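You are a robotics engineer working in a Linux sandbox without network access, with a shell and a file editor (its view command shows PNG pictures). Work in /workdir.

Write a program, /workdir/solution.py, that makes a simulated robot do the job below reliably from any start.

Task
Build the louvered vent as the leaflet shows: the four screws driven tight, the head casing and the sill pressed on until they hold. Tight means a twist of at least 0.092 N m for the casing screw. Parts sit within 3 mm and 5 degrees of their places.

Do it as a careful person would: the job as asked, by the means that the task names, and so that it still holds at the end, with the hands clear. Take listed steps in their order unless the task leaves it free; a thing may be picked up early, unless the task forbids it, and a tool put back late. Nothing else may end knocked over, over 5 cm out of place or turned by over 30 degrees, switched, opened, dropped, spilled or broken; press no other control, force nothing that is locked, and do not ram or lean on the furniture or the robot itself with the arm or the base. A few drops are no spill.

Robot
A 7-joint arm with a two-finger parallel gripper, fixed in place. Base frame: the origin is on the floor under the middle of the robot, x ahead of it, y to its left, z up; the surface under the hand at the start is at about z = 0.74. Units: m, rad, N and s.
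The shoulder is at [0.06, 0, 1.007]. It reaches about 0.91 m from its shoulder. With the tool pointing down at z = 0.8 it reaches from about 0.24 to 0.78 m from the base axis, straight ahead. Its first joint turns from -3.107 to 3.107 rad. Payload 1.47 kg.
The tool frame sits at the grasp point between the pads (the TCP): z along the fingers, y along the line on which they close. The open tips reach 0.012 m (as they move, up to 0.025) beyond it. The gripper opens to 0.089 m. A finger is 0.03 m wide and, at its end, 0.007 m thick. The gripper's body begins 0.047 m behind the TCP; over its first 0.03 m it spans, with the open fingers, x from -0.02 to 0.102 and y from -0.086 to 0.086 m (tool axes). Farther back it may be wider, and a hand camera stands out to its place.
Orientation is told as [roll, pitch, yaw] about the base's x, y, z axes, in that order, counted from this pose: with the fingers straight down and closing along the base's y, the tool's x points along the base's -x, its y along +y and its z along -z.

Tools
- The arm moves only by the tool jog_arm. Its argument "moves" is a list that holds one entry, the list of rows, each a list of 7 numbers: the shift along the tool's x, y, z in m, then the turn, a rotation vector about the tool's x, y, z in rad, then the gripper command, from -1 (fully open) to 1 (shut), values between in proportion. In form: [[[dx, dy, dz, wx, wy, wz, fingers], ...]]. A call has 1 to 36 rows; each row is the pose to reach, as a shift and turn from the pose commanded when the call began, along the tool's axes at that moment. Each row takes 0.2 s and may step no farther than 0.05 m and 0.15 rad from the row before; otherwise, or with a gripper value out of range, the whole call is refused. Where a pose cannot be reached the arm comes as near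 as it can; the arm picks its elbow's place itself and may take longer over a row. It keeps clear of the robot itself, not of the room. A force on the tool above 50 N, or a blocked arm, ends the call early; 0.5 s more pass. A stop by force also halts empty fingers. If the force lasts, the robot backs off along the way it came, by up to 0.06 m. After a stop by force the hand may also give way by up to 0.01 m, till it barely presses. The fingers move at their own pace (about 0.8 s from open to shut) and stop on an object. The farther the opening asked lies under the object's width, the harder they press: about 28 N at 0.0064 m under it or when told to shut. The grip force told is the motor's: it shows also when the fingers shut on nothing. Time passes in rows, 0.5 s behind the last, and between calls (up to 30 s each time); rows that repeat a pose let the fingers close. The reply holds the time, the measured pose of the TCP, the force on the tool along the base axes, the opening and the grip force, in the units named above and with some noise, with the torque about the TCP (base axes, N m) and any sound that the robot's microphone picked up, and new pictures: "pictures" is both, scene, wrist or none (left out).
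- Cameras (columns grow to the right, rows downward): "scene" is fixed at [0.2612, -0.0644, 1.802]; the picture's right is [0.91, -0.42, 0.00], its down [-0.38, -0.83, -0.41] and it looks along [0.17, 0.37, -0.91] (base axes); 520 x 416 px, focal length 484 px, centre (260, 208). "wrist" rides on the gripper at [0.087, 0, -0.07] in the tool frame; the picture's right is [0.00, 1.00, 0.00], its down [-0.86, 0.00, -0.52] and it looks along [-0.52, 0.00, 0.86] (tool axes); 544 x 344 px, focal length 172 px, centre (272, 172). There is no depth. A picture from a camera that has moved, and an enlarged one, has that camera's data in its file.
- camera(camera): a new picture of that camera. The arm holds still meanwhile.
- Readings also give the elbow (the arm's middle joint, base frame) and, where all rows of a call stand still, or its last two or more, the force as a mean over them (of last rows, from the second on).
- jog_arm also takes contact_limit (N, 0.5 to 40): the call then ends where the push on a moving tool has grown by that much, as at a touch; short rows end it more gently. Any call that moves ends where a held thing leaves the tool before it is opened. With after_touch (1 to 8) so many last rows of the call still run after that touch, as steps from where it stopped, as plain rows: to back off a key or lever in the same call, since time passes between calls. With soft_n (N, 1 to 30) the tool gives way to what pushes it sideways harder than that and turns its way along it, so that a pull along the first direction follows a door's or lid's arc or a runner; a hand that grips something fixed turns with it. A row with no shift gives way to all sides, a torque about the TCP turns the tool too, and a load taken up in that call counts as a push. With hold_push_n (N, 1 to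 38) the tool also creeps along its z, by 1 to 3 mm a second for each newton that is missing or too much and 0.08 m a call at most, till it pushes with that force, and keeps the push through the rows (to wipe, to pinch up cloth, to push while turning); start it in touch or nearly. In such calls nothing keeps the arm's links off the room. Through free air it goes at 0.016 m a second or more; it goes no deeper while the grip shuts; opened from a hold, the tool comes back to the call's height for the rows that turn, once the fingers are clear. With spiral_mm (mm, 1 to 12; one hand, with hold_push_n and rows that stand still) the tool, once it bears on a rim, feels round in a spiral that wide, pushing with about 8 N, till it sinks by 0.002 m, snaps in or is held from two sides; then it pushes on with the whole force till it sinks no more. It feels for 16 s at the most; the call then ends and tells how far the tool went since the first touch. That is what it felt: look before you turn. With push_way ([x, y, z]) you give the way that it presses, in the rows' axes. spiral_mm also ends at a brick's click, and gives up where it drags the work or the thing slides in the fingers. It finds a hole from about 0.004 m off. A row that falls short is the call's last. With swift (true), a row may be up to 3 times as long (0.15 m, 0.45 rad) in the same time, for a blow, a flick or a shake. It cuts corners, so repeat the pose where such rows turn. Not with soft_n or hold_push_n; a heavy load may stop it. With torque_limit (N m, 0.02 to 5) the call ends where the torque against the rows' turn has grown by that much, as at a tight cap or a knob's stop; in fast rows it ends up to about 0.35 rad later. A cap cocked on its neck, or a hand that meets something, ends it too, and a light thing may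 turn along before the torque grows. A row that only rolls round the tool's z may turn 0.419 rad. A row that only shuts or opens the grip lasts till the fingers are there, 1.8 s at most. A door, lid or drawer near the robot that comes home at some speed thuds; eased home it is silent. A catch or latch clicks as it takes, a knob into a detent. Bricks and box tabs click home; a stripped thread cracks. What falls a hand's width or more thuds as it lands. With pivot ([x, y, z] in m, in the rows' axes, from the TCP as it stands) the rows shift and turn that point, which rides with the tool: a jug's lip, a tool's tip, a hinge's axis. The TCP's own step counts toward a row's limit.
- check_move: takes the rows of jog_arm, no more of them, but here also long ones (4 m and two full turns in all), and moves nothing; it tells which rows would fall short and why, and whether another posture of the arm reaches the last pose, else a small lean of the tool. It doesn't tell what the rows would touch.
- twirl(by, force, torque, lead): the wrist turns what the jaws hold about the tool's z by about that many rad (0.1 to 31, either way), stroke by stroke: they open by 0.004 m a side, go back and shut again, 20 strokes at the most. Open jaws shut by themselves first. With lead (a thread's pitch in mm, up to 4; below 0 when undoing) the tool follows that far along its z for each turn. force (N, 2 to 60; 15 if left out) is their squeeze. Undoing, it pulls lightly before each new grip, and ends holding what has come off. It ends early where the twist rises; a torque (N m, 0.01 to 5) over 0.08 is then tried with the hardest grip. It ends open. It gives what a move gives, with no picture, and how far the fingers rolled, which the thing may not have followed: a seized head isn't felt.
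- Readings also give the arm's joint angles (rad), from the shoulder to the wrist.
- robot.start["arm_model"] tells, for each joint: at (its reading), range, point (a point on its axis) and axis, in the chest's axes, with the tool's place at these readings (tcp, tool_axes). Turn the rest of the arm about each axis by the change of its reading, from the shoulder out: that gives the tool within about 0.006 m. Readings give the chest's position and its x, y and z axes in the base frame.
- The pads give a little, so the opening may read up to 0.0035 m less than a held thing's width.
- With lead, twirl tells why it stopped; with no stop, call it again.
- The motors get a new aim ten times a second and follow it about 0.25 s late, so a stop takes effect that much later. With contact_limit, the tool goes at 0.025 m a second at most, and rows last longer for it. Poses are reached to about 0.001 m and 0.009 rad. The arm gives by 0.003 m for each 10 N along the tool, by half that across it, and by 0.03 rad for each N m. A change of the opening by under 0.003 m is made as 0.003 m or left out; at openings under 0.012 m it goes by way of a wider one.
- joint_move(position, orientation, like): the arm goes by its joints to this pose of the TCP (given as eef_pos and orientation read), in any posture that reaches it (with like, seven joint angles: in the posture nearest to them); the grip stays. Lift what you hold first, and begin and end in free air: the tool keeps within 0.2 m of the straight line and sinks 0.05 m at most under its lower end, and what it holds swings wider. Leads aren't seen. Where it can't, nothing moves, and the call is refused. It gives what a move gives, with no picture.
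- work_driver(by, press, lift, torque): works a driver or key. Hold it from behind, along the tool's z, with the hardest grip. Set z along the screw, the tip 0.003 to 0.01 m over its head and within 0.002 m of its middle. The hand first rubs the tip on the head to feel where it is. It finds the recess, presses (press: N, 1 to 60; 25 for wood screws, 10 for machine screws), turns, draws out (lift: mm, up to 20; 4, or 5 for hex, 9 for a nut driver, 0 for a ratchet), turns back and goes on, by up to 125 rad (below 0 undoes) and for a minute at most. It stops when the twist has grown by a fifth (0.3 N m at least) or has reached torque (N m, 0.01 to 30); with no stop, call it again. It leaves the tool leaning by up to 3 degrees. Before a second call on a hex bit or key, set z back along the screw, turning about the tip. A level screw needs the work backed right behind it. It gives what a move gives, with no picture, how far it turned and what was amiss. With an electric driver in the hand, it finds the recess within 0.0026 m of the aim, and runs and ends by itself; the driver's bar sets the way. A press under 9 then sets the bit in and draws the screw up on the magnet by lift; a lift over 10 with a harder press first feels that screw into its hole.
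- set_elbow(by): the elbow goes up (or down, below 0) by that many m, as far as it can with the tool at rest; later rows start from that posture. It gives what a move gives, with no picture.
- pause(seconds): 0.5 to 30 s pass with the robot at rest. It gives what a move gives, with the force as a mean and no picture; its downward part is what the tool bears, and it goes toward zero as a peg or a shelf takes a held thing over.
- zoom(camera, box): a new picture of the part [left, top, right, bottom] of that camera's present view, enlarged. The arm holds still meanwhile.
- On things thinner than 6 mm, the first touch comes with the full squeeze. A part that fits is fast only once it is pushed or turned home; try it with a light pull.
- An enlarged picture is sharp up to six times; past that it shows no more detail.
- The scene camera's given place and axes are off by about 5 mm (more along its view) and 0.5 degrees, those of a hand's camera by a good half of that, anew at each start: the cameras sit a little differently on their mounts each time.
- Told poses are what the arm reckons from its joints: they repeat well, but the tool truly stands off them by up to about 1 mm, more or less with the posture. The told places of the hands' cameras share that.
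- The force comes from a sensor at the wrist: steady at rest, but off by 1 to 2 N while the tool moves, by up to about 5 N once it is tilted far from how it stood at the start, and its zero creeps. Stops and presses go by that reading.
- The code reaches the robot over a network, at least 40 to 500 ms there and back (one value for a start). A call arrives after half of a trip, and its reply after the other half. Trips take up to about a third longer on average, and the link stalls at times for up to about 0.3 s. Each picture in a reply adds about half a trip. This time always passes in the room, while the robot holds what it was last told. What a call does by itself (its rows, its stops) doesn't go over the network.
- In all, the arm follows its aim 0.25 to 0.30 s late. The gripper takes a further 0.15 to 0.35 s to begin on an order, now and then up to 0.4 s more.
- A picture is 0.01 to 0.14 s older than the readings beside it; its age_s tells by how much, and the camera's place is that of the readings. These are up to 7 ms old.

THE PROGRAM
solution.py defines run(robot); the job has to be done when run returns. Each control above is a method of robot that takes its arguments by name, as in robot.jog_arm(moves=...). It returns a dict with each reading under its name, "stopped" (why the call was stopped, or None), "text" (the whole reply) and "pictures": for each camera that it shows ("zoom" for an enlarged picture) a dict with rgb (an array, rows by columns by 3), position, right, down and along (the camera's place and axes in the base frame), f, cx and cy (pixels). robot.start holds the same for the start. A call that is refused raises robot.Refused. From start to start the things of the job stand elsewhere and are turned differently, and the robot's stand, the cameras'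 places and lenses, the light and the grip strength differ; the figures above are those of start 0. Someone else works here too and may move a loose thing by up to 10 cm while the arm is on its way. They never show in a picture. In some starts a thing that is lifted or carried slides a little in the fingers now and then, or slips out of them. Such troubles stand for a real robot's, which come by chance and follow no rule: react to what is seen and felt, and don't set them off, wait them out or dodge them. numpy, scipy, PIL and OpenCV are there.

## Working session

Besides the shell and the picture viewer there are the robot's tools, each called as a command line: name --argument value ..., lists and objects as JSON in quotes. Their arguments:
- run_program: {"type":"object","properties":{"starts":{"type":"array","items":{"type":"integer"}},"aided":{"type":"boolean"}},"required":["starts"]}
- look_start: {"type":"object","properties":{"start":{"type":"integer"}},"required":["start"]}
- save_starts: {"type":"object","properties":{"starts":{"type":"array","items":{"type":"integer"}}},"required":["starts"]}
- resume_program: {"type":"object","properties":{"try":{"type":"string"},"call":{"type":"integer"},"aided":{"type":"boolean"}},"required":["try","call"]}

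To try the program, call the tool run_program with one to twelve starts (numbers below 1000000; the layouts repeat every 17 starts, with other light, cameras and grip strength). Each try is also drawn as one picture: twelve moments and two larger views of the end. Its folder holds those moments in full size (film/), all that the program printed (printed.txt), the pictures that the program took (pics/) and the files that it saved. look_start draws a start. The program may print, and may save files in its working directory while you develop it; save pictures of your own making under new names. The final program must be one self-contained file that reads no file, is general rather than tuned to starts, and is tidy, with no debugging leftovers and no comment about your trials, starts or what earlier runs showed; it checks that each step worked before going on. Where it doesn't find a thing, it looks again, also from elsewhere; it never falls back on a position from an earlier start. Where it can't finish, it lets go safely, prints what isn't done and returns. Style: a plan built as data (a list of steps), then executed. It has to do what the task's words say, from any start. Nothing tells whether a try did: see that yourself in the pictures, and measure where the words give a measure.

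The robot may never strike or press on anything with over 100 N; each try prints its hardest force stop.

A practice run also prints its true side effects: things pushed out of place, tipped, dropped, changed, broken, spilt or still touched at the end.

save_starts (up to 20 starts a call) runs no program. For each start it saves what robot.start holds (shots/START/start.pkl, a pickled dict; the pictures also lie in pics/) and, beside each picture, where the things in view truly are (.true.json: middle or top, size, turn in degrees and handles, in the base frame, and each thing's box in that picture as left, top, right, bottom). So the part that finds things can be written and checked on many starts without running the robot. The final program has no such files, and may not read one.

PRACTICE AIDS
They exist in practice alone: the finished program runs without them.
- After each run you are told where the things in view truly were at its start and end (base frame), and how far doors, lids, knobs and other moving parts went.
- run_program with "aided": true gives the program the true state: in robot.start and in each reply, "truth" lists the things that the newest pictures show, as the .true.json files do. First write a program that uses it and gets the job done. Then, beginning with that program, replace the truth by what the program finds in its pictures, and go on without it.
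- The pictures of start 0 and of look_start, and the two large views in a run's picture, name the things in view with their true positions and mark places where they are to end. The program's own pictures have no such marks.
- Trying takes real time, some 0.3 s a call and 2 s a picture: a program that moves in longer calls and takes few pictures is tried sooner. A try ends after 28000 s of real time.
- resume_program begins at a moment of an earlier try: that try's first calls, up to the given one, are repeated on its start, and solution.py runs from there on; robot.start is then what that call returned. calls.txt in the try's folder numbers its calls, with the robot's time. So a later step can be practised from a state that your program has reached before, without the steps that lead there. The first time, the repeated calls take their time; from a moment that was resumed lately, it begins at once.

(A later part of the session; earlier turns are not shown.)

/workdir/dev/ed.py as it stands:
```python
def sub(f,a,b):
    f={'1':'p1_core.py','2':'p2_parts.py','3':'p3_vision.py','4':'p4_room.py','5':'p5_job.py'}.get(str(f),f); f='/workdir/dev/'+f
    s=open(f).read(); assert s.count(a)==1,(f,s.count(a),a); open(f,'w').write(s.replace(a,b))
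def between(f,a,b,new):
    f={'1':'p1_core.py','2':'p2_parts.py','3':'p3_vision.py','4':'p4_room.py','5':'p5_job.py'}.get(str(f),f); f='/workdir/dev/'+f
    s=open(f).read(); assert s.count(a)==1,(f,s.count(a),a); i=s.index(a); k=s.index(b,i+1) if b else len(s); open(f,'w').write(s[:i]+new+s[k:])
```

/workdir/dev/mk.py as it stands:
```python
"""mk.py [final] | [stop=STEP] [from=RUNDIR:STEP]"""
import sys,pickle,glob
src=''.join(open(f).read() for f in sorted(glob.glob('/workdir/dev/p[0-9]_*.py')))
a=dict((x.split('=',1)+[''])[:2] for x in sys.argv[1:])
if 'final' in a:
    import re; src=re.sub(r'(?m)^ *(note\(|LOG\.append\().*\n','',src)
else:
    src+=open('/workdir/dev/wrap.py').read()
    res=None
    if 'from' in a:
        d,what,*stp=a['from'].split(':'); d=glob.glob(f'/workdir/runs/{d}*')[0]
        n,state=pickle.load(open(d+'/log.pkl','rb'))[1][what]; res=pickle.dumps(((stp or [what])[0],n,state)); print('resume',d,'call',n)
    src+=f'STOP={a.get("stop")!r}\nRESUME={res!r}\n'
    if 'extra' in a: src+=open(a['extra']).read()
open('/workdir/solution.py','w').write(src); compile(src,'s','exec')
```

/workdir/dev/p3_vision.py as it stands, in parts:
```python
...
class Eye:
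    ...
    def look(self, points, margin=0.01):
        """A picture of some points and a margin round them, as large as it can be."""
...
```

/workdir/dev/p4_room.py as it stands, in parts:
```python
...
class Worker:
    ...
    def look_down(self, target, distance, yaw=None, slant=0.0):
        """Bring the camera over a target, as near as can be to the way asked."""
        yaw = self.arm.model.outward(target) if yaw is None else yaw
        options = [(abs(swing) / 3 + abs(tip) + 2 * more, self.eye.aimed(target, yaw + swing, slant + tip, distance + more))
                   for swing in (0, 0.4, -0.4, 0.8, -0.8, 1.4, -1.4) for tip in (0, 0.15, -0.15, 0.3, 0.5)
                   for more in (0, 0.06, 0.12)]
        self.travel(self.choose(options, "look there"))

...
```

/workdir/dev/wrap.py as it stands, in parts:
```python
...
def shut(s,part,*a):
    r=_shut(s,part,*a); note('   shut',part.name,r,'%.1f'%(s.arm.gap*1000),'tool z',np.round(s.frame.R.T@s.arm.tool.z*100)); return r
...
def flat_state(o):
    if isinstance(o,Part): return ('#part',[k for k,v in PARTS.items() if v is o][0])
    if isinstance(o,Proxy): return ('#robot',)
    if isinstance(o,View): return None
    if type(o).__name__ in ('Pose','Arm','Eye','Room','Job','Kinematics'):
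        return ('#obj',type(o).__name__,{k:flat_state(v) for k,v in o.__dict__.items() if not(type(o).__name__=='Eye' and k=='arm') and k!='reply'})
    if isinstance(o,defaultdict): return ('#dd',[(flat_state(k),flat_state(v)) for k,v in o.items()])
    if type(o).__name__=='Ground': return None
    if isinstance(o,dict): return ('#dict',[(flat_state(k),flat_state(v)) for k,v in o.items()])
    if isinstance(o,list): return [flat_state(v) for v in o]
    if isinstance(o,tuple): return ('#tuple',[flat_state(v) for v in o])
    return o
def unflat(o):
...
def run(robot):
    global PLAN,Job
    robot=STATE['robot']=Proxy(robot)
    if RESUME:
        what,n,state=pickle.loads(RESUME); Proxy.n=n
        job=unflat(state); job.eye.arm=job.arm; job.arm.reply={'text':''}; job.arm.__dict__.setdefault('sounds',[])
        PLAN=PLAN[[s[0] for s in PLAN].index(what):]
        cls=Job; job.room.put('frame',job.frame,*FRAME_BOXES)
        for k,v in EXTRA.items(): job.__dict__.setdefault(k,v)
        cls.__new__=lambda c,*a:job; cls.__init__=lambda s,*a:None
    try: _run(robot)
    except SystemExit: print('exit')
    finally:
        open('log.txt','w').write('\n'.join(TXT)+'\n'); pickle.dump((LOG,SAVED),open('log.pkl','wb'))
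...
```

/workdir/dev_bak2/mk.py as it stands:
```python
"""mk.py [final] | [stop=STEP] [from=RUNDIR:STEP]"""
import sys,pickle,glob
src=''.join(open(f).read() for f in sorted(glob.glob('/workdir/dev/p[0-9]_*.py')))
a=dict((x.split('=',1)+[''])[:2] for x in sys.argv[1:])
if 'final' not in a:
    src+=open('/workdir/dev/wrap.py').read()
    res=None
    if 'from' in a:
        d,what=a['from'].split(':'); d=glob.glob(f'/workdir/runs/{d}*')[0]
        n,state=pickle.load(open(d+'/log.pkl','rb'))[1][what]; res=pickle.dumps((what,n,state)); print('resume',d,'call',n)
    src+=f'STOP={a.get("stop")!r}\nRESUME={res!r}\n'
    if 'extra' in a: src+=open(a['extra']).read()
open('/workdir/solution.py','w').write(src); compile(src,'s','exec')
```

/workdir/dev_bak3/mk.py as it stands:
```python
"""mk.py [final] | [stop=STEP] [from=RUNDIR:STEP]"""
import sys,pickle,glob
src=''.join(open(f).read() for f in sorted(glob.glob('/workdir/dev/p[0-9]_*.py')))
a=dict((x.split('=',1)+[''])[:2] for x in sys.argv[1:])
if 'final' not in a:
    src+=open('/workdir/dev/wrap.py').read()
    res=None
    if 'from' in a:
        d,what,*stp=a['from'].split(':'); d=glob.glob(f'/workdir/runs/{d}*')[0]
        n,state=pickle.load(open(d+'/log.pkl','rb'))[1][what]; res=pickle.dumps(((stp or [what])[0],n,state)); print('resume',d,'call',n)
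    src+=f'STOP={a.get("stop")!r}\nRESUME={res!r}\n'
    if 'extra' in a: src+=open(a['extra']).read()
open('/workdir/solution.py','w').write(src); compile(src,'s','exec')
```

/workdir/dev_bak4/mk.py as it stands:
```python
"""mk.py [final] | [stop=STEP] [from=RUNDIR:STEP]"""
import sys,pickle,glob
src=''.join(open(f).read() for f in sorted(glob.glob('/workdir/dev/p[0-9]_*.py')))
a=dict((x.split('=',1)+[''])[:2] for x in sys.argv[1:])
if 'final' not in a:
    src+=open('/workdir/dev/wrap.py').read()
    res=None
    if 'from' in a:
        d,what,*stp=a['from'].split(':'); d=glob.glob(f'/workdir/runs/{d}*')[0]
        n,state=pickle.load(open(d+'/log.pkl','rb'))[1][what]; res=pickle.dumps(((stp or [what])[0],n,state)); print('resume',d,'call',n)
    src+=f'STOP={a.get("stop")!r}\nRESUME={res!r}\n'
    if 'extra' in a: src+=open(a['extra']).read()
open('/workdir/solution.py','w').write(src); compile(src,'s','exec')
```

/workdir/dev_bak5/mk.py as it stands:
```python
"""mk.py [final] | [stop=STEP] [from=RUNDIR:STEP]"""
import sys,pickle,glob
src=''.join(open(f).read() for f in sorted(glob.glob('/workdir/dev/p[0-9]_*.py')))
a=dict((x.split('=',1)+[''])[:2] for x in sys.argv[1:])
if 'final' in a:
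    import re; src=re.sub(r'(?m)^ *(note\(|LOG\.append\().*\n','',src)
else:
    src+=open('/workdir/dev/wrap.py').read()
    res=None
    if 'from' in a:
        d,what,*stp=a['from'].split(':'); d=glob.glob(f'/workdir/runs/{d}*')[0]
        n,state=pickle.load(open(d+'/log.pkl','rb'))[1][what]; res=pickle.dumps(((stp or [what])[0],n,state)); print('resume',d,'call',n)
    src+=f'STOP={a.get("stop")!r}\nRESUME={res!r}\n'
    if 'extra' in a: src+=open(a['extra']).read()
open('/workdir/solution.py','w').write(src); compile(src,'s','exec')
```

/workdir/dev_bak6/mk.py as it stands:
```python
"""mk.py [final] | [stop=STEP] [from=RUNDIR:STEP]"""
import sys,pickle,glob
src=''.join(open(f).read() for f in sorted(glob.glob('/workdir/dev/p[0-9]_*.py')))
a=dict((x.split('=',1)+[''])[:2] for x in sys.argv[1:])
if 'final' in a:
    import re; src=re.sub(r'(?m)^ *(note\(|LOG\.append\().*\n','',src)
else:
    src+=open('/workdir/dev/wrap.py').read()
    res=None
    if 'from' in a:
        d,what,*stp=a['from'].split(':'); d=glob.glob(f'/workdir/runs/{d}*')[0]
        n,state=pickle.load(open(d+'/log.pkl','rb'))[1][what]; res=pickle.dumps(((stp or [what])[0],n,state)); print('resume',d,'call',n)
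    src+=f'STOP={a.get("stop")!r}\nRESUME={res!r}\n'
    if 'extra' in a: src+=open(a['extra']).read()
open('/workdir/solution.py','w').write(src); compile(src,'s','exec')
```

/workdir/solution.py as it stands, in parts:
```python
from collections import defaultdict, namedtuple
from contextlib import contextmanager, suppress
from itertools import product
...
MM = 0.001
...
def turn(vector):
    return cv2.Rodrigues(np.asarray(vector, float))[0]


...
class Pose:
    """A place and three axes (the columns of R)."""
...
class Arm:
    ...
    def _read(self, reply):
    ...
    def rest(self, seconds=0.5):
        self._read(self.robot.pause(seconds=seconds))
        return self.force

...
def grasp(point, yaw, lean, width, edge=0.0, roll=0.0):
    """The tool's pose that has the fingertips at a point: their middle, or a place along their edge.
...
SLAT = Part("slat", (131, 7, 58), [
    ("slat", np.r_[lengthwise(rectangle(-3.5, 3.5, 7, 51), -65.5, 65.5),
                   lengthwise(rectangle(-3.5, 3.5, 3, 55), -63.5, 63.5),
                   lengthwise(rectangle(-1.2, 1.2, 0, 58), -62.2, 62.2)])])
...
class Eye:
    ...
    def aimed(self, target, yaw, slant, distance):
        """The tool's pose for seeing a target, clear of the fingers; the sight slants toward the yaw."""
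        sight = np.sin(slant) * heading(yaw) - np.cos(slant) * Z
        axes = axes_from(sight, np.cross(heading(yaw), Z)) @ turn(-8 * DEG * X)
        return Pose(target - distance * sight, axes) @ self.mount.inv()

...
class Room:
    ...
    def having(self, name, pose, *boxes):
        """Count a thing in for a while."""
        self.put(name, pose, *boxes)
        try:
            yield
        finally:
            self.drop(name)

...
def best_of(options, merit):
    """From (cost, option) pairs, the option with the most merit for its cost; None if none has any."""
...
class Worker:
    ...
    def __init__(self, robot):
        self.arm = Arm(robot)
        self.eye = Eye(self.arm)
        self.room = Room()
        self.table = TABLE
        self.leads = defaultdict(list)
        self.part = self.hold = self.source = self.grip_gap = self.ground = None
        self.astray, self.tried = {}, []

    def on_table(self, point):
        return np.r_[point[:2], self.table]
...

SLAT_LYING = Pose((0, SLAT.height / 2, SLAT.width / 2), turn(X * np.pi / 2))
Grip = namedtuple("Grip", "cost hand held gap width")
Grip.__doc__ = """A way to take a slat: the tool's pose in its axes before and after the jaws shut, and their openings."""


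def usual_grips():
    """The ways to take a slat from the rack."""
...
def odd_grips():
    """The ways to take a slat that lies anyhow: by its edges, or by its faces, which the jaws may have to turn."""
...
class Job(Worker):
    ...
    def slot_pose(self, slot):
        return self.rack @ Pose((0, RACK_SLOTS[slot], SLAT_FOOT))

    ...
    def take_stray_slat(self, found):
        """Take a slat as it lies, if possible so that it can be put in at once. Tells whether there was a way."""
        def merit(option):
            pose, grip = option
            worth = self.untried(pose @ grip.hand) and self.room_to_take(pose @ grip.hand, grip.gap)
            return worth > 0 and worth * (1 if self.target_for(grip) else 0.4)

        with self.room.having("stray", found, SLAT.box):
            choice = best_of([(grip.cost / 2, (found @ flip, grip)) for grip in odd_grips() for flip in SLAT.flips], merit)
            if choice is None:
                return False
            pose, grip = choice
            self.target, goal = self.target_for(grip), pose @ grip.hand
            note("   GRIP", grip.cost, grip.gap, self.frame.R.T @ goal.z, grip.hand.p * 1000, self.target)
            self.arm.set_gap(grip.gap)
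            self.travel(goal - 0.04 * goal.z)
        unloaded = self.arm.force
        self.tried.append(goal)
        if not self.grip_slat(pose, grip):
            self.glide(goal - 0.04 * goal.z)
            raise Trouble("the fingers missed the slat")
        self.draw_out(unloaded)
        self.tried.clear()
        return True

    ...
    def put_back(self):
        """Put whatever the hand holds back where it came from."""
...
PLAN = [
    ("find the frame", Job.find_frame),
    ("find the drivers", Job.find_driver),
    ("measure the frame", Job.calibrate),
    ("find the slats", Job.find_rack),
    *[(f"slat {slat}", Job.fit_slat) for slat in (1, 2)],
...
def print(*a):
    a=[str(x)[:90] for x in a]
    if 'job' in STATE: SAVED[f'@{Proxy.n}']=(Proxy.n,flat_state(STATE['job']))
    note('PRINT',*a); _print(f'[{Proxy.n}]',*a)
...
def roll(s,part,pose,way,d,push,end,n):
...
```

resume_program --try "066_start61" --call 534 --aided true

```text
start 61: the program ran to its end; ended at 1206 s after 151 calls; force stops 0; side effects: none; picture: runs/080_start61/film.png
truly, at the start (base frame, m): louver slat middle [0.126, 0.479, 0.774], turned 45.0 degrees; louver slat middle [0.146, 0.499, 0.774], turned 45.0 degrees; louver slat middle [0.166, 0.519, 0.774], turned 45.0 degrees; louver slat middle [0.185, 0.539, 0.774], turned 45.0 degrees; louver slat middle [0.205, 0.559, 0.774], turned 45.0 degrees; louver slat middle [0.225, 0.578, 0.774], turned 45.0 degrees; louver slat middle [0.245, 0.598, 0.774], turned 45.0 degrees; louver slat middle [0.265, 0.618, 0.774], turned 45.0 degrees; louver slat middle [0.284, 0.638, 0.774], turned 45.0 degrees; side casing middle [0.333, 0.217, 0.746], turned -48.0 degrees; side casing middle [0.36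, 0.293, 0.746], turned -39.0 degrees; head casing middle [0.551, 0.13, 0.755], turned -66.0 degrees; dark sill middle [0.629, 0.05, 0.753], turned -49.0 degrees; casing screw middle [0.609, 0.256, 0.743], turned 42.0 degrees; casing screw middle [0.541, -0.053, 0.743], turned -178.0 degrees; electric cross screwdriver middle [0.758, 0.249, 0.899], turned -65.0 degrees
truly, at the end (base frame, m): louver slat middle [0.384, 0.472, 0.767], turned -45.0 degrees; louver slat middle [0.543, 0.314, 0.767], turned -45.0 degrees; louver slat middle [0.523, 0.334, 0.767], turned -45.0 degrees; louver slat middle [0.503, 0.354, 0.767], turned -45.0 degrees; louver slat middle [0.483, 0.373, 0.767], turned -45.0 degrees; louver slat middle [0.464, 0.394, 0.767], turned -45.0 degrees; louver slat middle [0.443, 0.413, 0.767], turned -45.0 degrees; louver slat middle [0.423, 0.432, 0.767], turned -45.0 degrees; louver slat middle [0.404, 0.453, 0.767], turned -45.0 degrees; side casing middle [0.411, 0.341, 0.796], turned -45.0 degrees; side casing middle [0.516, 0.446, 0.796], turned -45.0 degrees; head casing middle [0.58, 0.276, 0.805], turned -45.0 degrees; dark sill middle [0.353, 0.503, 0.804], turned -45.0 degrees; casing screw middle [0.59, 0.371, 0.793], turned -107.0 degrees; vent frame middle [0.463, 0.393, 0.769], turned -45.0 degrees; electric cross screwdriver middle [0.757, 0.249, 0.899], turned -55.0 degrees
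truly, parts that move: way bar (green end pushed in: it drives in; red: o slides from -5 (shut) to 5 (open) mm: 5 at the start, 5 to 5 on the way, 5 at the end
[560] sill: toppled on purpose
[651] head casing: toppled on purpose
[685] The vent is built.
```

```bash
cd /workdir/dev; grep -E "FITS|TRUE|PRINT|SURVEY|FOLLOW" /workdir/runs/080*/log.txt | cut -c1-200 | head -40
```

```text
[560] PRINT sill: toppled on purpose
[575]    FITS ['0.64 0.9', '0.53 1.0', '0.67 1.0', '0.67 1.0', '0.78 -0.0', '0.48 0.7', '0.72 -1.0', '0.72 -1.0', '0.48 0.7', '0.78 -0.0']
[575]    SURVEY sill 1.0192705233243355 0.7774229446064364 [  52.5 -159.3    9.8] [[-0.9 -0.  -0.5]
[575] TRUE [(array([  53., -161.,    9.]), -104.0, 90)] [-0.5  0.9 -0. ]
[600]    FITS ['0.99 -1.0', '0.99 1.0', '0.99 1.0', '0.99 1.0', '0.52 -0.0', '0.41 -0.0', '0.99 -1.0', '0.99 -1.0', '0.41 -0.0', '0.52 -0.0']
[600]    SURVEY sill 1.074752910163705 0.9942928066385025 [  -0.5 -236.9   11.9] [[-1.  0. -0.]
[600] TRUE [(array([   0., -238.,   11.]), -135.0, 0)] [-0.  0.  1.]
[624]    FOLLOW fell short q [102.  48.   2. 170.  -2.  97.  27.] want [105.  46.   0. 168.  -0. 100.  26.] off (np.float64(0.016220974076793397), np.float64(0.004472135358714545)) t: 1087.6 | eef_pos
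[651] PRINT head casing: toppled on purpose
[664]    FITS ['0.89 1.0', '0.90 1.0', '0.89 1.0', '0.56 1.0', '0.16 -0.0', '0.16 -0.0', '0.43 -1.0', '0.45 -1.0', '0.38 -0.0', '0.21 0.0']
[664]    SURVEY head casing 1.038853506795274 0.9005920364459852 [   0.8 -198.7   11.9] [[-1.  0.  0.]
[664] TRUE [(array([   1., -201.,   13.]), -135.0, 0)] [ 0. -0.  1.]
[684]    FOLLOW fell short q [ 61.  48. -13. 168.   8.  98. -33.] want [ 50.  46.   0. 165.   0. 102. -28.] off (np.float64(0.015737217034787362), np.float64(0.0010000000000004031)) t: 1204.0 | eef_po
[685] PRINT The vent is built.
```

```bash
cd /workdir/runs; cat 05[0-9]_*/printed.txt 06[0-9]_*/printed.txt 04*/printed.txt 03*/printed.txt 2>/dev/null | grep -o "the [a-z ]* slipped" | sort | uniq -c; for d in 058* 061* 066* 069*; do grep -H "slipped" $d/printed.txt; done | cut -c1-120; ls | tail -50 | tr '\n' ' '
```

```text
      1 the driver slipped
      2 the head casing slipped
      6 the screw slipped
      3 the side casing slipped
      4 the sill slipped
     24 the slat slipped
058_start32/printed.txt:[378] stand screw 3: the screw slipped out of the fingers
061_start34/printed.txt:[248] near side casing: the side casing slipped out of the fingers
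061_start34/printed.txt:[600] set the head casing on: the head casing slipped out of the fingers
061_start38/printed.txt:[74] slat 2: the slat slipped out of the fingers
061_start38/printed.txt:[647] put the driver back: the driver slipped out of the fingers
061_start38/printed.txt:[668] set the sill on: the sill slipped out of the fingers
061_start40/printed.txt:[572] set the head casing on: the head casing slipped out of the fingers
061_start46/printed.txt:[421] stand screw 4: the screw slipped out of the fingers
061_start46/printed.txt:[586] set the sill on: the sill slipped out of the fingers
066_start51/printed.txt:[257] near side casing: the side casing slipped out of the fingers
066_start60/printed.txt:[413] stand screw 4: the screw slipped out of the fingers
069_start64/printed.txt:[120] slat 4: the slat slipped out of the fingers
069_start66/printed.txt:[403] stand screw 3: the screw slipped out of the fingers
069_start70/printed.txt:[267] near side casing: the side casing slipped out of the fingers
061_start38 061_start39 061_start40 061_start42 061_start43 061_start45 061_start46 061_start49 061_start50 062_start42 063_start42 064_start37 065_start37 066_start51 066_start52 066_start53 066_start54 066_start55 066_start56 066_start57 066_start58 066_start59 066_start60 066_start61 066_start62 067_start61 068_start61 069_start63 069_start64 069_start65 069_start66 069_start67 069_start68 069_start69 069_start70 069_start71 069_start72 069_start73 069_start74 070_start74 071_start74 072_start61 073_start61 074_start61 075_start61 076_start61 077_start61 078_start61 079_start61 080_start61 
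```

```bash
cd /workdir/runs; cat 061_start38/printed.txt; grep -n -A22 "== put the driver back" 061_start38/log.txt | cut -c1-220
```

```text
[74] slat 2: the slat slipped out of the fingers
[543] drive screw 4: the screw is not tight
[565] drive screw 4: the screw is not tight
[622] drive screw 4: the screw is not tight
[647] put the driver back: the driver slipped out of the fingers
[668] set the sill on: the sill slipped out of the fingers
[695] press the sill: the sill did not snap home
[704] press the sill: the sill did not snap home
[713] press the sill: the sill did not snap home
[722] press the sill: the sill did not snap home
[731] press the sill: the sill did not snap home
[740] press the sill: the sill did not snap home
[749] press the sill: the sill did not snap home
[759] press the sill: the sill did not snap home
[760] Not done: press the sill and the steps after it
376:[645] == put the driver back t 1456.0
377-[647]     jog_arm {} stop: stopped in row 1: the held thing left the tool; the commanded pose is now the measured one [] F [-2.0, 0.1, -0.2] M [0.04, -0.22, 0.14] gap 0.0 z 1.0372
378-[647]    FOLLOW stopped in row 1: the held thing left the tool; the commanded pose is now the measured one q [  42.   36.    9.  156.  -87.  111. -149.] want [  49.   36.    0.  156.  -83.  110. -153.] off (np.float6
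379-[647] PRINT put the driver back: the driver slipped out of the fingers
380-[652]    feel short -0.5 tcp [252.1  49.9 203.5] q [ 0.4  0.5  0.1  1.7 -1.   1.  -1.3]
381-[652] return -0.0004826676307223945
382-[654] == set the sill on t 1476.1
383-[656]    search dark [('0.54', 353, -110), ('0.45', 355, -141)]
384-[658]    search dark [('0.63', 353, -110), ('0.53', 357, -139), ('0.48', 349, -80)]
385-[659]    fit sill share 0.65 at [ 352.3 -110.6    0. ] d [-1.   0.7  0. ] [0.  0.  0.7]
386-[659]    fit sill share 0.65 at [ 352.3 -110.6    0. ] d [ 1.  -0.7  0. ] [0.  0.  0.7]
387-[663]    fit sill share 0.98 at [ 351.9 -110.9    0. ] d [-0.3  0.5  0. ] [0.  0.  0.1]
388-[665]    feel short 0.3 tcp [ 350.6 -100.9   34.8] q [ 0.   0.6 -0.   1.8  0.   0.8 -0.9]
389-[666]    shut sill True 22.8 tool z [   0.    0. -100.]
390-[668]     jog_arm {} stop: stopped in row 7: the held thing left the tool; the commanded pose is now the measured one ['heard: thud'] F [-0.7, -0.1, 0.3] M [0.03, -0.1, 0.02] gap 0.0 z 1.0372
391-[668]    FOLLOW stopped in row 7: the held thing left the tool; the commanded pose is now the measured one q [  7.  26.   1. 151.  -1. 137. -83.] want [ 97.  32.   0. 194.  -0.  88.  19.] off (np.float64(0.5016635751
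392-[668] PRINT set the sill on: the sill slipped out of the fingers
393-[672]    search dark [('0.59', 354, -111), ('0.51', 356, -143), ('0.42', 352, -79)]
394-[673]    fit sill share 0.98 at [ 354.9 -110.9    0. ] d [-0.1 -1.1  0. ] [0.  0.  0.4]
395-[673]    fit sill share 0.98 at [ 354.9 -110.9    0. ] d [0.1 1.1 0. ] [0.  0.  0.4]
396-[677]    fit sill share 0.98 at [ 353.6 -111.8    0. ] d [ 0.8 -1.4  0. ] [0.  0.  0.1]
397-[679]    feel short -0.1 tcp [ 352.5 -102.1   34.4] q [-0.   0.6  0.   1.8 -0.   0.8 -0.8]
398-[680]    shut sill True 22.8 tool z [  -0.   -0. -100.]
```

```bash
cd /workdir/dev; python3 mk.py final; awk 'length>120 {print FILENAME":"FNR": "length}' ../solution.py; python3 -m pyflakes ../solution.py 2>&1 | head; python3 - <<'EOF'
import re,ast
s=open('/workdir/solution.py').read()
t=ast.parse(s)
names=set()
for n in ast.walk(t):
    if isinstance(n,(ast.FunctionDef,ast.ClassDef)): names.add(n.name)
for n in t.body:
    if isinstance(n,ast.Assign):
        for x in ast.walk(n.targets[0]):
            if isinstance(x,ast.Name): names.add(x.id)
for n in ast.walk(t):
    if isinstance(n,ast.Attribute) and isinstance(n.ctx,ast.Store): names.add(n.attr)
print([n for n in names if len(re.findall(r'\b'+n+r'\b',s))<2 and not n.startswith('__')])
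for f in ast.walk(t):
    if isinstance(f,ast.FunctionDef):
        st={x.id for x in ast.walk(f) if isinstance(x,ast.Name) and isinstance(x.ctx,ast.Store)}|{a.arg for a in f.args.args}
        ld={x.id for x in ast.walk(f) if isinstance(x,ast.Name) and isinstance(x.ctx,ast.Load)}
        if st-ld-{'_','self'}: print(f.name,st-ld-{'_','self'})
EOF
sed -n '1,98p;126,232p' p3_vision.py; sed -n '/^class Eye/,$p' p3_vision.py
```

```text
../solution.py:752: 124
../solution.py:1151: 124
../solution.py:1245: 136
../solution.py:1341: 122
../solution.py:1647: 121
../solution.py:1759: 121
../solution.py:1800: 123
../solution.py:1838: 130
python3.13: No module named pyflakes
['run']


# ---------------------------------------------------------------- pictures

def camera_of(picture):
    return Pose(picture["position"], np.column_stack([picture["right"], picture["down"], picture["along"]]))


def tones(rgb):
    red, green, blue = np.log(cv2.GaussianBlur(rgb.astype(np.float32), (0, 0), 0.7) + 4).transpose(2, 0, 1)
    return np.dstack([red - green, blue - green, green])


def table_tone(rgb):
    """The commonest tone among the greenish pixels."""
    pixels = tones(rgb).reshape(-1, 3)
    pixels = pixels[(pixels[:, 0] < -0.02) & (pixels[:, 0] + pixels[:, 1] < -0.15) & (pixels[:, 2] > 3.8)]
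    if len(pixels) < 2000:
        raise Trouble("the table is not in view")
    tone = np.median(pixels, 0)
    for _ in range(5):
        tone = np.median(pixels[np.linalg.norm(pixels[:, :2] - tone[:2], axis=1) < 0.06], 0)
    return tone


def nudge(pose, change):
    """A pose shifted along and turned about its own axes."""
    return pose @ Pose(change[:3], turn(change[3:]))


class View:
    """A picture, with the means to find things in it."""

    def __init__(self, picture, correction, table, hand=()):
        self.rgb, self.told = picture["rgb"], camera_of(picture)
        self.camera = self.told @ correction
        self.f, self.centre = picture["f"], np.array([picture["cx"], picture["cy"]]) - 0.5
        self.tones = tones(self.rgb) - np.float32(table)
        self.depth = np.full(self.rgb.shape[:2], 9.0, np.float32)
        self.open = np.zeros(self.rgb.shape[:2], np.float32)
        self.open[4:-4, 4:-4] = 1
        for corners in hand:
            cv2.fillConvexPoly(self.open, cv2.convexHull(np.int32(self.project(corners))), 0)

    def project(self, points, camera=None):
        local = (camera or self.camera).local(points)
        return self.centre + self.f * local[..., :2] / np.maximum(local[..., 2:], 1e-3)

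    def shows(self, points):
        """Which of the points lie in the picture, and not behind the hand or a known thing."""
        points = np.atleast_2d(points)
        pixels = self.project(points)[None]
        before = self.camera.local(points)[:, 2] < self.sample(self.depth, pixels)[0] + 3 * MM
        return before & (self.sample(self.open, pixels)[0] > 0.9)

    def pixel_size(self, points):
        return self.camera.local(points)[..., 2] / self.f

    def ray(self, pixel):
        """The way in which a pixel looks, per metre of depth."""
        return np.insert((pixel - self.centre) / self.f, 2, 1, axis=-1) @ self.camera.R.T

    def at_height(self, pixel, z):
        ray = self.ray(pixel)
        return self.camera.p + ray * (z - self.camera.p[2]) / ray[2]

    def likeness(self, material):
        """How much each pixel looks like a material, from 0 to 1. A burnt-out colour is only a bound."""
        if material.startswith("not "):
            return 1 - self.likeness(material[4:])
        tone, hue, light = MATERIALS[material]
        off = (self.tones - np.float32(tone)) / np.float32([hue, hue, light])
        off[..., 0] = np.where(self.rgb[..., 0] > 243, np.maximum(off[..., 0], 0), off[..., 0])
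        off[..., 1] = np.where(self.rgb[..., 1] > 243, np.minimum(off[..., 1], 0), off[..., 1])
        return np.exp(-0.5 * (off ** 2).sum(-1))

    @staticmethod
    def sample(image, pixels, border=cv2.BORDER_CONSTANT):
        return cv2.remap(image, pixels.astype(np.float32), None, cv2.INTER_LINEAR, borderMode=border)

    def flatten(self, image, middle, span, step):
        """An image as seen from straight above, on the level of a point, and the points of its cells."""
        ticks = np.arange(-int(span / step), int(span / step) + 1) * step
        points = middle + ticks[None, :, None] * X + ticks[:, None, None] * Y
        blur = 0.4 * step / max(self.pixel_size(middle), 1e-6)
        if 0.5 < blur < 10:
            image = cv2.GaussianBlur(image, (0, 0), blur)
        return self.sample(image, self.project(points)), points

    def _flat_likeness(self, material, middle, span, step):
        """A likeness from above. "not ..." is anything but that material, "thin ..." its narrow stretches."""
        kind, _, name = material.rpartition(" ")
        flat = self.flatten(self.likeness(name), middle, span, step)[0]
        if kind == "thin":
            disc = cv2.getStructuringElement(cv2.MORPH_ELLIPSE, (2 * int(5 * MM / step) + 1,) * 2)
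            return flat - cv2.morphologyEx(cv2.blur(flat, (3, 3)), cv2.MORPH_OPEN, disc)
        return -flat if kind == "not" else flat


    def _outline(self, part, pose):
        """For each piece and hole: its material, points on its outline, and the way out of the material."""
        rims = [(*piece, 1) for piece in part.pieces] + [(*hole, -1) for hole in part.holes]
        pixels = [self.project(pose @ corners) for _, corners, _ in rims]
        hulls = [cv2.convexHull(np.float32(p), returnPoints=False).ravel() for p in pixels]
        for i, (material, corners, side) in enumerate(rims):
            points, normals = [], []
            for a, b in zip(hulls[i], np.roll(hulls[i], -1)):
                way = pixels[i][b] - pixels[i][a]
                length = np.linalg.norm(way)
                count = int(np.clip(length / 5, 1, 300))
                points.append(corners[a] + np.outer((np.arange(count) + 0.5) / count, corners[b] - corners[a]))
                normals.append(np.tile(side * np.array([way[1], -way[0]]) / max(length, 1e-9), (count, 1)))
            points, normals = np.vstack(points), np.vstack(normals)
            keep = self.shows(pose @ points)
            for j, (other, _) in enumerate(part.pieces):
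                if j != i and side > 0 and (other == material or j > i):
                    rim = np.float32(pixels[j][hulls[j]])
                    keep &= [cv2.pointPolygonTest(rim, tuple(p), True) < -1 for p in self.project(pose @ points)]
            if keep.any():
                yield material, points[keep], normals[keep]

    def _falls(self, likeness, pixels, normals, reach):
        """Where the likeness falls most along each normal (px), and by how much."""
        ticks = np.arange(-reach - 4, reach + 5)
        profile = self.sample(likeness, pixels[:, None] + ticks[:, None] * normals[:, None], cv2.BORDER_REPLICATE)
        fall = ndimage.correlate1d(profile, [0.2, 0.4, 0.4, 0, -0.4, -0.4, -0.2], axis=1)[:, 3:-3]
        ticks, rows = ticks[3:-3], np.arange(len(fall))
        peak = 1 + (fall * (1 - 0.3 * (ticks / reach) ** 2))[:, 1:-1].argmax(1)
        left, middle, right = (fall[rows, peak + k] for k in (-1, 0, 1))
        between = np.clip(0.5 * (right - left) / np.maximum(2 * middle - left - right, 1e-3), -1, 1)
        return ticks[peak] + between, middle

    def edges(self, part, pose, within):
        """For points on a part's outline: their normals, where their edges show, the pixel size, the contrast."""
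        for material, points, normals in self._outline(part, pose):
            pixels, scale = self.project(pose @ points), self.pixel_size(pose @ points)
            offsets, falls = self._falls(self.likeness(material), pixels, normals,
                                         int(np.clip(max(within, MM) / np.median(scale), 3, 60)))
            yield points, normals, pixels + offsets[:, None] * normals, scale, falls

    def fit(self, part, pose, play, reach):
        return fit_outline([self], part, pose, play, reach)

    def hole(self, place, diameter, reach):
        """The pixel of a dark round hole in a level face, near a place; None if there is none."""
        step, radius = diameter / 24, 12
        flat, points = self.flatten(np.exp(self.tones[..., 2]), place, reach + diameter, step)
        ticks = np.arange(-2 * radius, 2 * radius + 1)
        apart = np.hypot(ticks[None], ticks[:, None])
        inner, outer = apart < 0.75 * radius, (apart > 1.2 * radius) & (apart < 1.6 * radius)
        rim = cv2.erode(cv2.blur(flat, (5, 5)), np.uint8(outer))
        contrast = rim - cv2.filter2D(flat, -1, np.float32(inner / inner.sum()))
        contrast = contrast[2 * radius:-2 * radius, 2 * radius:-2 * radius]
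        row, column = np.unravel_index(contrast.argmax(), contrast.shape)
        window = np.s_[row:row + len(ticks), column:column + len(ticks)]
        bright, dark = np.median(flat[window][outer]), np.median(flat[window][inner])
        if contrast.max() < 0.2 * bright or dark >= 0.65 * bright:
            return None
        weight = np.clip(2 * (bright - flat[window]) / (bright - dark) - 0.5, 0, 1) * (apart < 1.4 * radius)
        if not 0.6 < weight.sum() / (np.pi * radius ** 2) < 1.35:
            return None
        return self.project(np.tensordot(weight, points[window], 2) / weight.sum())

    def point(self, side, place, *reaches):
        """The tip of an upright pointed bar on the level of a place, and how clearly it shows.

        side: the bar's outline, by height above the tip and half width.
        reaches: how far from the place to search, along the line of sight and across it.
        """
        sight = place - self.camera.p
        step, way = 0.2 * MM, unit(sight * (1, 1, 0))
        side = side * (sight @ way, -sight[2]) / (-sight[2] - side[:, :1])
        half = int(side.max() / step) + 1
        along, across = (np.arange(-int(reach / step) - half, int(reach / step) + half + 1) * step for reach in reaches)
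        points = place + along[:, None, None] * way + across[None, :, None] * np.cross(Z, way)
        flat = np.exp(self.sample(self.tones[..., 2], self.project(points), cv2.BORDER_REPLICATE))
        slope = np.clip(np.gradient(flat, axis=1) / (0.05 * np.percentile(flat, 80)), -1, 1)
        scores = []
        for sign, start in product((1, -1), range(len(side) - 1)):
            line = np.zeros((2 * half + 1, 2 * half + 1), np.float32)
            cv2.line(line, *np.int32(side[start:start + 2, ::-1] * (sign, 1) / step + half + 0.5), 1, 2)
            scores.append(cv2.filter2D(sign * slope, -1, line / line.sum()))
        score = (np.mean(scores, 0) + np.min(scores, 0))[half:-half, half:-half].ravel() / 2
        points = points[half:-half, half:-half].reshape(-1, 3)
        score *= self.shows(points)
        best = np.argmax(score - 5 * np.linalg.norm(points - place, axis=1))
        return points[best], score[best]


def fit_outline(views, part, pose, play, reach):
    """Fit a part's outline, found within reach (m). play: how far it may be off in each of six ways.

    The outline may show a little swollen or shrunk. Gives the pose, and the share that was found
    of those stretches of the outline that tell the worst seen way.
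    """
    play = np.array(play, float)
    free = np.flatnonzero(play)
    amounts, start = np.zeros(len(free) + 1), pose

    def posed(amounts):
        change = np.zeros(6)
        change[free] = amounts[:-1] * play[free]
        return nudge(start, change)

    def misses(amounts):
class Eye:
    """The camera on the hand."""

    def __init__(self, arm):
        self.arm = arm
        picture = arm.robot.start["pictures"]["wrist"]
        self.mount = arm.tool.inv() @ camera_of(picture)
        self.f, self.centre = picture["f"], np.array([picture["cx"], picture["cy"]])
        self.size = np.array(picture["rgb"].shape[1::-1])
        self.correction, self.table = Pose(), None

    def _view(self, picture):
        hand = [self.arm.tool @ corners for corners in hand_blocks(self.arm.gap)]
        return View(picture, self.correction, self.table, hand)

    def whole(self):
        picture = self.arm.robot.camera(camera="wrist")["pictures"]["wrist"]
        if self.table is None:
            self.table = table_tone(picture["rgb"][:self.size[1] // 2])
        return self._view(picture)

    def look(self, points, margin=0.01):
        """A picture of some points and a margin round them, as large as it can be."""
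        local = (self.arm.tool @ self.mount @ self.correction).local(np.atleast_2d(points))
        depth = np.maximum(local[:, 2:], 0.02)
        pixels, rim = self.centre + self.f * local[:, :2] / depth, self.f * margin / depth
        low, high = np.clip((pixels - rim).min(0), 0, self.size), np.clip((pixels + rim).max(0), 0, self.size)
        half = self.size / 2 * np.clip(((high - low) / self.size).max(), 1 / 6, 0.999)
        middle = np.clip((low + high) / 2, half, self.size - half)
        box = [float(edge) for edge in (*(middle - half), *(middle + half))]
        return self._view(self.arm.robot.zoom(camera="wrist", box=box)["pictures"]["zoom"])

    def aimed(self, target, yaw, slant, distance):
        """The tool's pose for seeing a target, clear of the fingers; the sight slants toward the yaw."""
        sight = np.sin(slant) * heading(yaw) - np.cos(slant) * Z
        axes = axes_from(sight, np.cross(heading(yaw), Z)) @ turn(-8 * DEG * X)
        return Pose(target - distance * sight, axes) @ self.mount.inv()

    @staticmethod
    def locate(sightings, frame):
        """The frame's pose on the table from (view, hole, pixel) sightings, and the worst miss."""
        def misses(values):
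            pose = nudge(frame, np.r_[values[:2], 0, 0, 0, values[2]])
            return np.concatenate([(view.project(pose @ hole) - pixel) * view.pixel_size(frame @ hole) / MM
                                   for view, hole, pixel in sightings])

        answer = least_squares(misses, np.zeros(3), x_scale=0.005)
        return nudge(frame, np.r_[answer.x[:2], 0, 0, 0, answer.x[2]]), np.abs(answer.fun).max() * MM

    def calibrate(self, sightings, frame):
        """Find the camera's true mounting and the frame's pose from (view, hole, pixel) sightings."""
        play = np.array([4 * MM] * 3 + [0.006] * 3)

        def unpack(values):
            shift = np.r_[values[6:9], 0, 0, values[9]]
            return nudge(Pose(), values[:6]), nudge(frame, shift)

        def misses(values):
            correction, pose = unpack(values)
            return np.concatenate([(view.project(pose @ hole, view.told @ correction) - pixel)
                                   * view.pixel_size(frame @ hole) / (0.3 * MM)
                                   for view, hole, pixel in sightings] + [values[:6] / play])

        answer = least_squares(misses, np.zeros(10), loss="soft_l1", x_scale=0.005)
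        self.correction, pose = unpack(answer.x)
        return pose, 0.3 * MM * np.median(np.abs(answer.fun[:-6]))
```

```bash
cd /workdir/dev; awk 'length>120 {print FNR": "$0}' ../solution.py; grep -n "Refused" p*.py; grep -n "def rest" -A3 p1_core.py; grep -n "\.rest(" p*.py; cat /workdir/start0/pics/000_scene.json | head -c 600
```

```text
752:         rim = [(part.half * (np.roll((along, side, -side), axis)), np.eye(3)[axis]) for axis in range(3) for side in (1, -1)
1151:         options = [(abs(swing) / 3 + abs(tip) + 2 * more, self.eye.aimed(target, yaw + swing, slant + tip, distance + more))
1245:             steps = np.r_[np.linspace(0, shift, 2 + int(np.linalg.norm(shift) / 0.006)), shift + np.outer(np.arange(1, 13) * 5 * MM, Z)]
1341: Grip.__doc__ = """A way to take a slat: the tool's pose in its axes before and after the jaws shut, and their openings."""
1647:         options = [(abs(share) + 60 * high, grasp(pose @ (share * part.length, 0, high), pose.yaw + side, 0, part.width))
1759:         options = [(grip.cost, (self.slot_pose(slot) @ flip, grip)) for grip in usual_grips() for flip in SLAT.flips[:2]]
1800:             choice = best_of([(grip.cost / 2, (found @ flip, grip)) for grip in odd_grips() for flip in SLAT.flips], merit)
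1838:             options.append((share - np.linalg.norm(middle - self.frame.p), pose + middle - (pose @ SLAT.corners)[:, 2].min() * Z))
p1_core.py:244:        with suppress(self.robot.Refused):
p5_job.py:960:        except (Trouble, self.arm.robot.Refused) as trouble:
p5_job.py:965:        with suppress(Trouble, self.arm.robot.Refused):
p5_job.py:967:        with suppress(Trouble, self.arm.robot.Refused):
p5_job.py:1006:        except (Trouble, job.arm.robot.Refused) as trouble:
254:    def rest(self, seconds=0.5):
255-        self._read(self.robot.pause(seconds=seconds))
256-        return self.force
257-
{"position": [0.2612, -0.0644, 1.802], "right": [0.907, -0.4212, 0.0], "down": [-0.3846, -0.8281, -0.4079], "along": [0.1718, 0.3699, -0.913], "f": 484.1, "cx": 260.0, "cy": 208.0, "age_s": 0.047}
```

View /workdir/runs/069_start70/film.png

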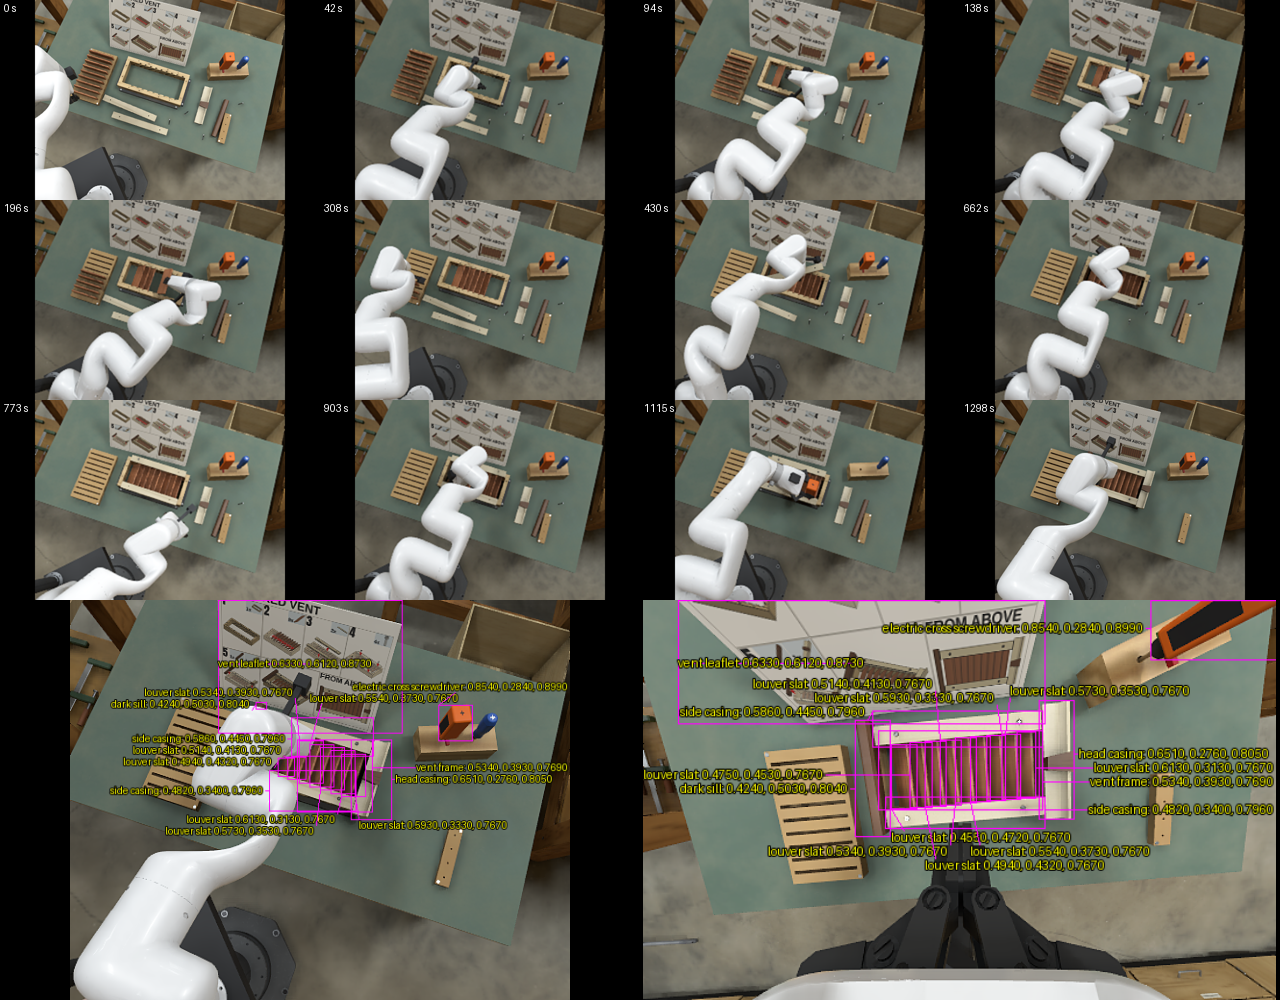

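```bash
cd /workdir/dev; cat > e_.py <<'EOF'
from ed import *
sub(1,'from collections import defaultdict, namedtuple\n','''"""Builds the louvered vent: nine slats, two side casings, four screws, the sill and the head casing.

Things are found with the camera on the hand and fitted by touch. PLAN, at the end, lists the steps.
"""

from collections import defaultdict, namedtuple
''')
sub(1,'''    def rest(self, seconds=0.5):
        self._read(self.robot.pause(seconds=seconds))
        return self.force

''','')
sub(3,'''        rim = [(part.half * (np.roll((along, side, -side), axis)), np.eye(3)[axis]) for axis in range(3) for side in (1, -1)
''','''        rim = [(part.half * np.roll((along, side, -side), axis), np.eye(3)[axis])
               for axis in range(3) for side in (1, -1)
''')
sub(4,'''        options = [(abs(swing) / 3 + abs(tip) + 2 * more, self.eye.aimed(target, yaw + swing, slant + tip, distance + more))
''','''        options = [(abs(swing) / 3 + abs(tip) + 2 * more,
                    self.eye.aimed(target, yaw + swing, slant + tip, distance + more))
''')
sub(4,'''            steps = np.r_[np.linspace(0, shift, 2 + int(np.linalg.norm(shift) / 0.006)), shift + np.outer(np.arange(1, 13) * 5 * MM, Z)]
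''','''            steps = np.r_[np.linspace(0, shift, 2 + int(np.linalg.norm(shift) / 0.006)),
                          np.linspace(shift + 5 * MM * Z, shift + 0.06 * Z, 12)]
''')
sub(5,'''

SLAT_LYING = Pose((0, SLAT.height / 2, SLAT.width / 2), turn(X * np.pi / 2))
Grip = namedtuple("Grip", "cost hand held gap width")
Grip.__doc__ = """A way to take a slat: the tool's pose in its axes before and after the jaws shut, and their openings."""
''','''SLAT_LYING = Pose((0, SLAT.height / 2, SLAT.width / 2), turn(X * np.pi / 2))
# A way to take a slat: the tool's pose in the slat's axes, and the opening, before and after the jaws shut.
Grip = namedtuple("Grip", "cost hand held gap width")
''')
sub(5,'''        options = [(abs(share) + 60 * high, grasp(pose @ (share * part.length, 0, high), pose.yaw + side, 0, part.width))
''','''        options = [(abs(share) + 60 * high, pose @ grasp((share * part.length, 0, high), side, 0, part.width))
''')
sub(5,'''        options = [(grip.cost, (self.slot_pose(slot) @ flip, grip)) for grip in usual_grips() for flip in SLAT.flips[:2]]
''','''        options = [(grip.cost, (self.slot_pose(slot) @ flip, grip))
                   for grip in usual_grips() for flip in SLAT.flips[:2]]
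''')
sub(5,'''        with self.room.having("stray", found, SLAT.box):
            choice = best_of([(grip.cost / 2, (found @ flip, grip)) for grip in odd_grips() for flip in SLAT.flips], merit)
''','''        options = [(grip.cost / 2, (found @ flip, grip)) for grip in odd_grips() for flip in SLAT.flips]
        with self.room.having("stray", found, SLAT.box):
            choice = best_of(options, merit)
''')
sub(5,'''            options.append((share - np.linalg.norm(middle - self.frame.p), pose + middle - (pose @ SLAT.corners)[:, 2].min() * Z))
''','''            pose += middle - (pose @ SLAT.corners)[:, 2].min() * Z
            options.append((share - np.linalg.norm(middle - self.frame.p), pose))
''')
sub(4,'''        self.astray, self.tried = {}, []
''','''        self.astray, self.tried = {}, []
        self.faults = Trouble, robot.Refused, ValueError, cv2.error
''')
sub(5,'except (Trouble, self.arm.robot.Refused) as trouble:','except self.faults as trouble:')
sub(5,'''        with suppress(Trouble, self.arm.robot.Refused):
            self.put_back()
        with suppress(Trouble, self.arm.robot.Refused):
''','''        with suppress(*self.faults):
            self.put_back()
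        with suppress(*self.faults):
''')
sub(5,'except (Trouble, job.arm.robot.Refused) as trouble:','except job.faults as trouble:')
sub('wrap.py',"job=unflat(state); job.eye.arm=job.arm;","job=unflat(state); job.faults=(Trouble,robot.Refused); job.eye.arm=job.arm;")
sub('wrap.py',"and k!='reply'}","and k not in('reply','faults')}")
EOF
python3 e_.py; python3 mk.py final;  awk 'length>120 {print FNR": "$0}' ../solution.py; ls /workdir/pics | head -30; ls /workdir/runs | head -5; ls /workdir/runs/001*/pics | head
```

```text
a.png
b.png
d.png
s.png
002_start1
003_start0
004_start0
005_start0
006_start0ls: cannot access '/workdir/runs/001*/pics': No such file or directory
```

```bash
ls /workdir /workdir/runs/002_start1 /workdir/runs/002_start1/pics | head -60
```

```text
/workdir:
dev
dev_bak1
dev_bak2
dev_bak3
dev_bak4
dev_bak5
dev_bak6
pics
runs
shots
solution.py
start0

/workdir/runs/002_start1:
pics

/workdir/runs/002_start1/pics:
000_scene.json
000_scene.png
000_wrist.json
000_wrist.png
```

```bash
cd /workdir/dev; cat > x_l.py <<'EOF'
def shot(s):
    from PIL import Image
    t=s.frame@(0.02,0.17,0.13)
    s.look_down(t,0.25,s.frame.yaw+np.pi/2,0.75)
    for k,(u,m) in enumerate(((0.02,0.0),)):
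        pts=s.frame@np.array([(-0.2,0.1,0),(0.2,0.1,0),(-0.2,0.225,0.26),(0.2,0.225,0.26)])
        v=s.eye.look(pts,0.0); Image.fromarray(v.rgb).save(f'leaf.png')
    ims=[]
    for z in (0.19,0.07):
        row=[]
        for u in (-0.09,0.09):
            v=s.eye.look(s.frame@(u,0.1+z/2,z),0.075); row.append(v.rgb)
        ims.append(np.hstack(row))
    Image.fromarray(np.vstack(ims)).save('leaf4.png')
    raise SystemExit
PLAN=PLAN[:2]+[('shot',shot)]
EOF
python3 mk.py extra=x_l.py
```

```text
(no output)
```

run_program --starts '[0]'

```text
start 0: the program ran to its end; ended at 27 s after 16 calls; force stops 0; side effects: none; picture: runs/081_start0/film.png
truly, at the start (base frame, m): louver slat middle [0.126, 0.55, 0.774], turned 45.0 degrees; louver slat middle [0.146, 0.57, 0.774], turned 45.0 degrees; louver slat middle [0.166, 0.59, 0.774], turned 45.0 degrees; louver slat middle [0.185, 0.609, 0.774], turned 45.0 degrees; louver slat middle [0.205, 0.629, 0.774], turned 45.0 degrees; louver slat middle [0.225, 0.649, 0.774], turned 45.0 degrees; louver slat middle [0.245, 0.669, 0.774], turned 45.0 degrees; louver slat middle [0.265, 0.689, 0.774], turned 45.0 degrees; louver slat middle [0.284, 0.708, 0.774], turned 45.0 degrees; side casing middle [0.297, 0.303, 0.746], turned -45.0 degrees; side casing middle [0.331, 0.399, 0.746], turned 135.0 degrees; head casing middle [0.563, 0.205, 0.755], turned -46.0 degrees; dark sill middle [0.608, 0.11, 0.753], turned 138.0 degrees; casing screw middle [0.435, 0.152, 0.743], turned -135.0 degrees; casing screw middle [0.523, 0.233, 0.743], turned 155.0 degrees; casing screw middle [0.654, -0.005, 0.743], turned -93.0 degrees
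truly, at the end (base frame, m): louver slat middle [0.126, 0.55, 0.774], turned 45.0 degrees; louver slat middle [0.146, 0.57, 0.774], turned 45.0 degrees; louver slat middle [0.166, 0.59, 0.774], turned 45.0 degrees; louver slat middle [0.185, 0.609, 0.774], turned 45.0 degrees; louver slat middle [0.205, 0.629, 0.774], turned 45.0 degrees; louver slat middle [0.225, 0.649, 0.774], turned 45.0 degrees; louver slat middle [0.245, 0.669, 0.774], turned 45.0 degrees; louver slat middle [0.265, 0.689, 0.774], turned 45.0 degrees; louver slat middle [0.284, 0.708, 0.774], turned 45.0 degrees; side casing middle [0.297, 0.303, 0.746], turned -45.0 degrees; side casing middle [0.331, 0.399, 0.746], turned 135.0 degrees; head casing middle [0.563, 0.205, 0.755], turned -46.0 degrees; dark sill middle [0.608, 0.11, 0.753], turned 138.0 degrees; casing screw middle [0.654, -0.005, 0.743], turned -93.0 degrees; electric cross screwdriver middle [0.75, 0.338, 0.899], turned -26.0 degrees; way bar (green end pushed in: it drives in; red: o middle [0.747, 0.334, 0.848], slid to 0.005 (shut -0.005, open 0.005)
truly, parts that move: way bar (green end pushed in: it drives in; red: o slides from -5 (shut) to 5 (open) mm: 5 at the start, 5 to 5 on the way, 5 at the end
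[16] exit
```

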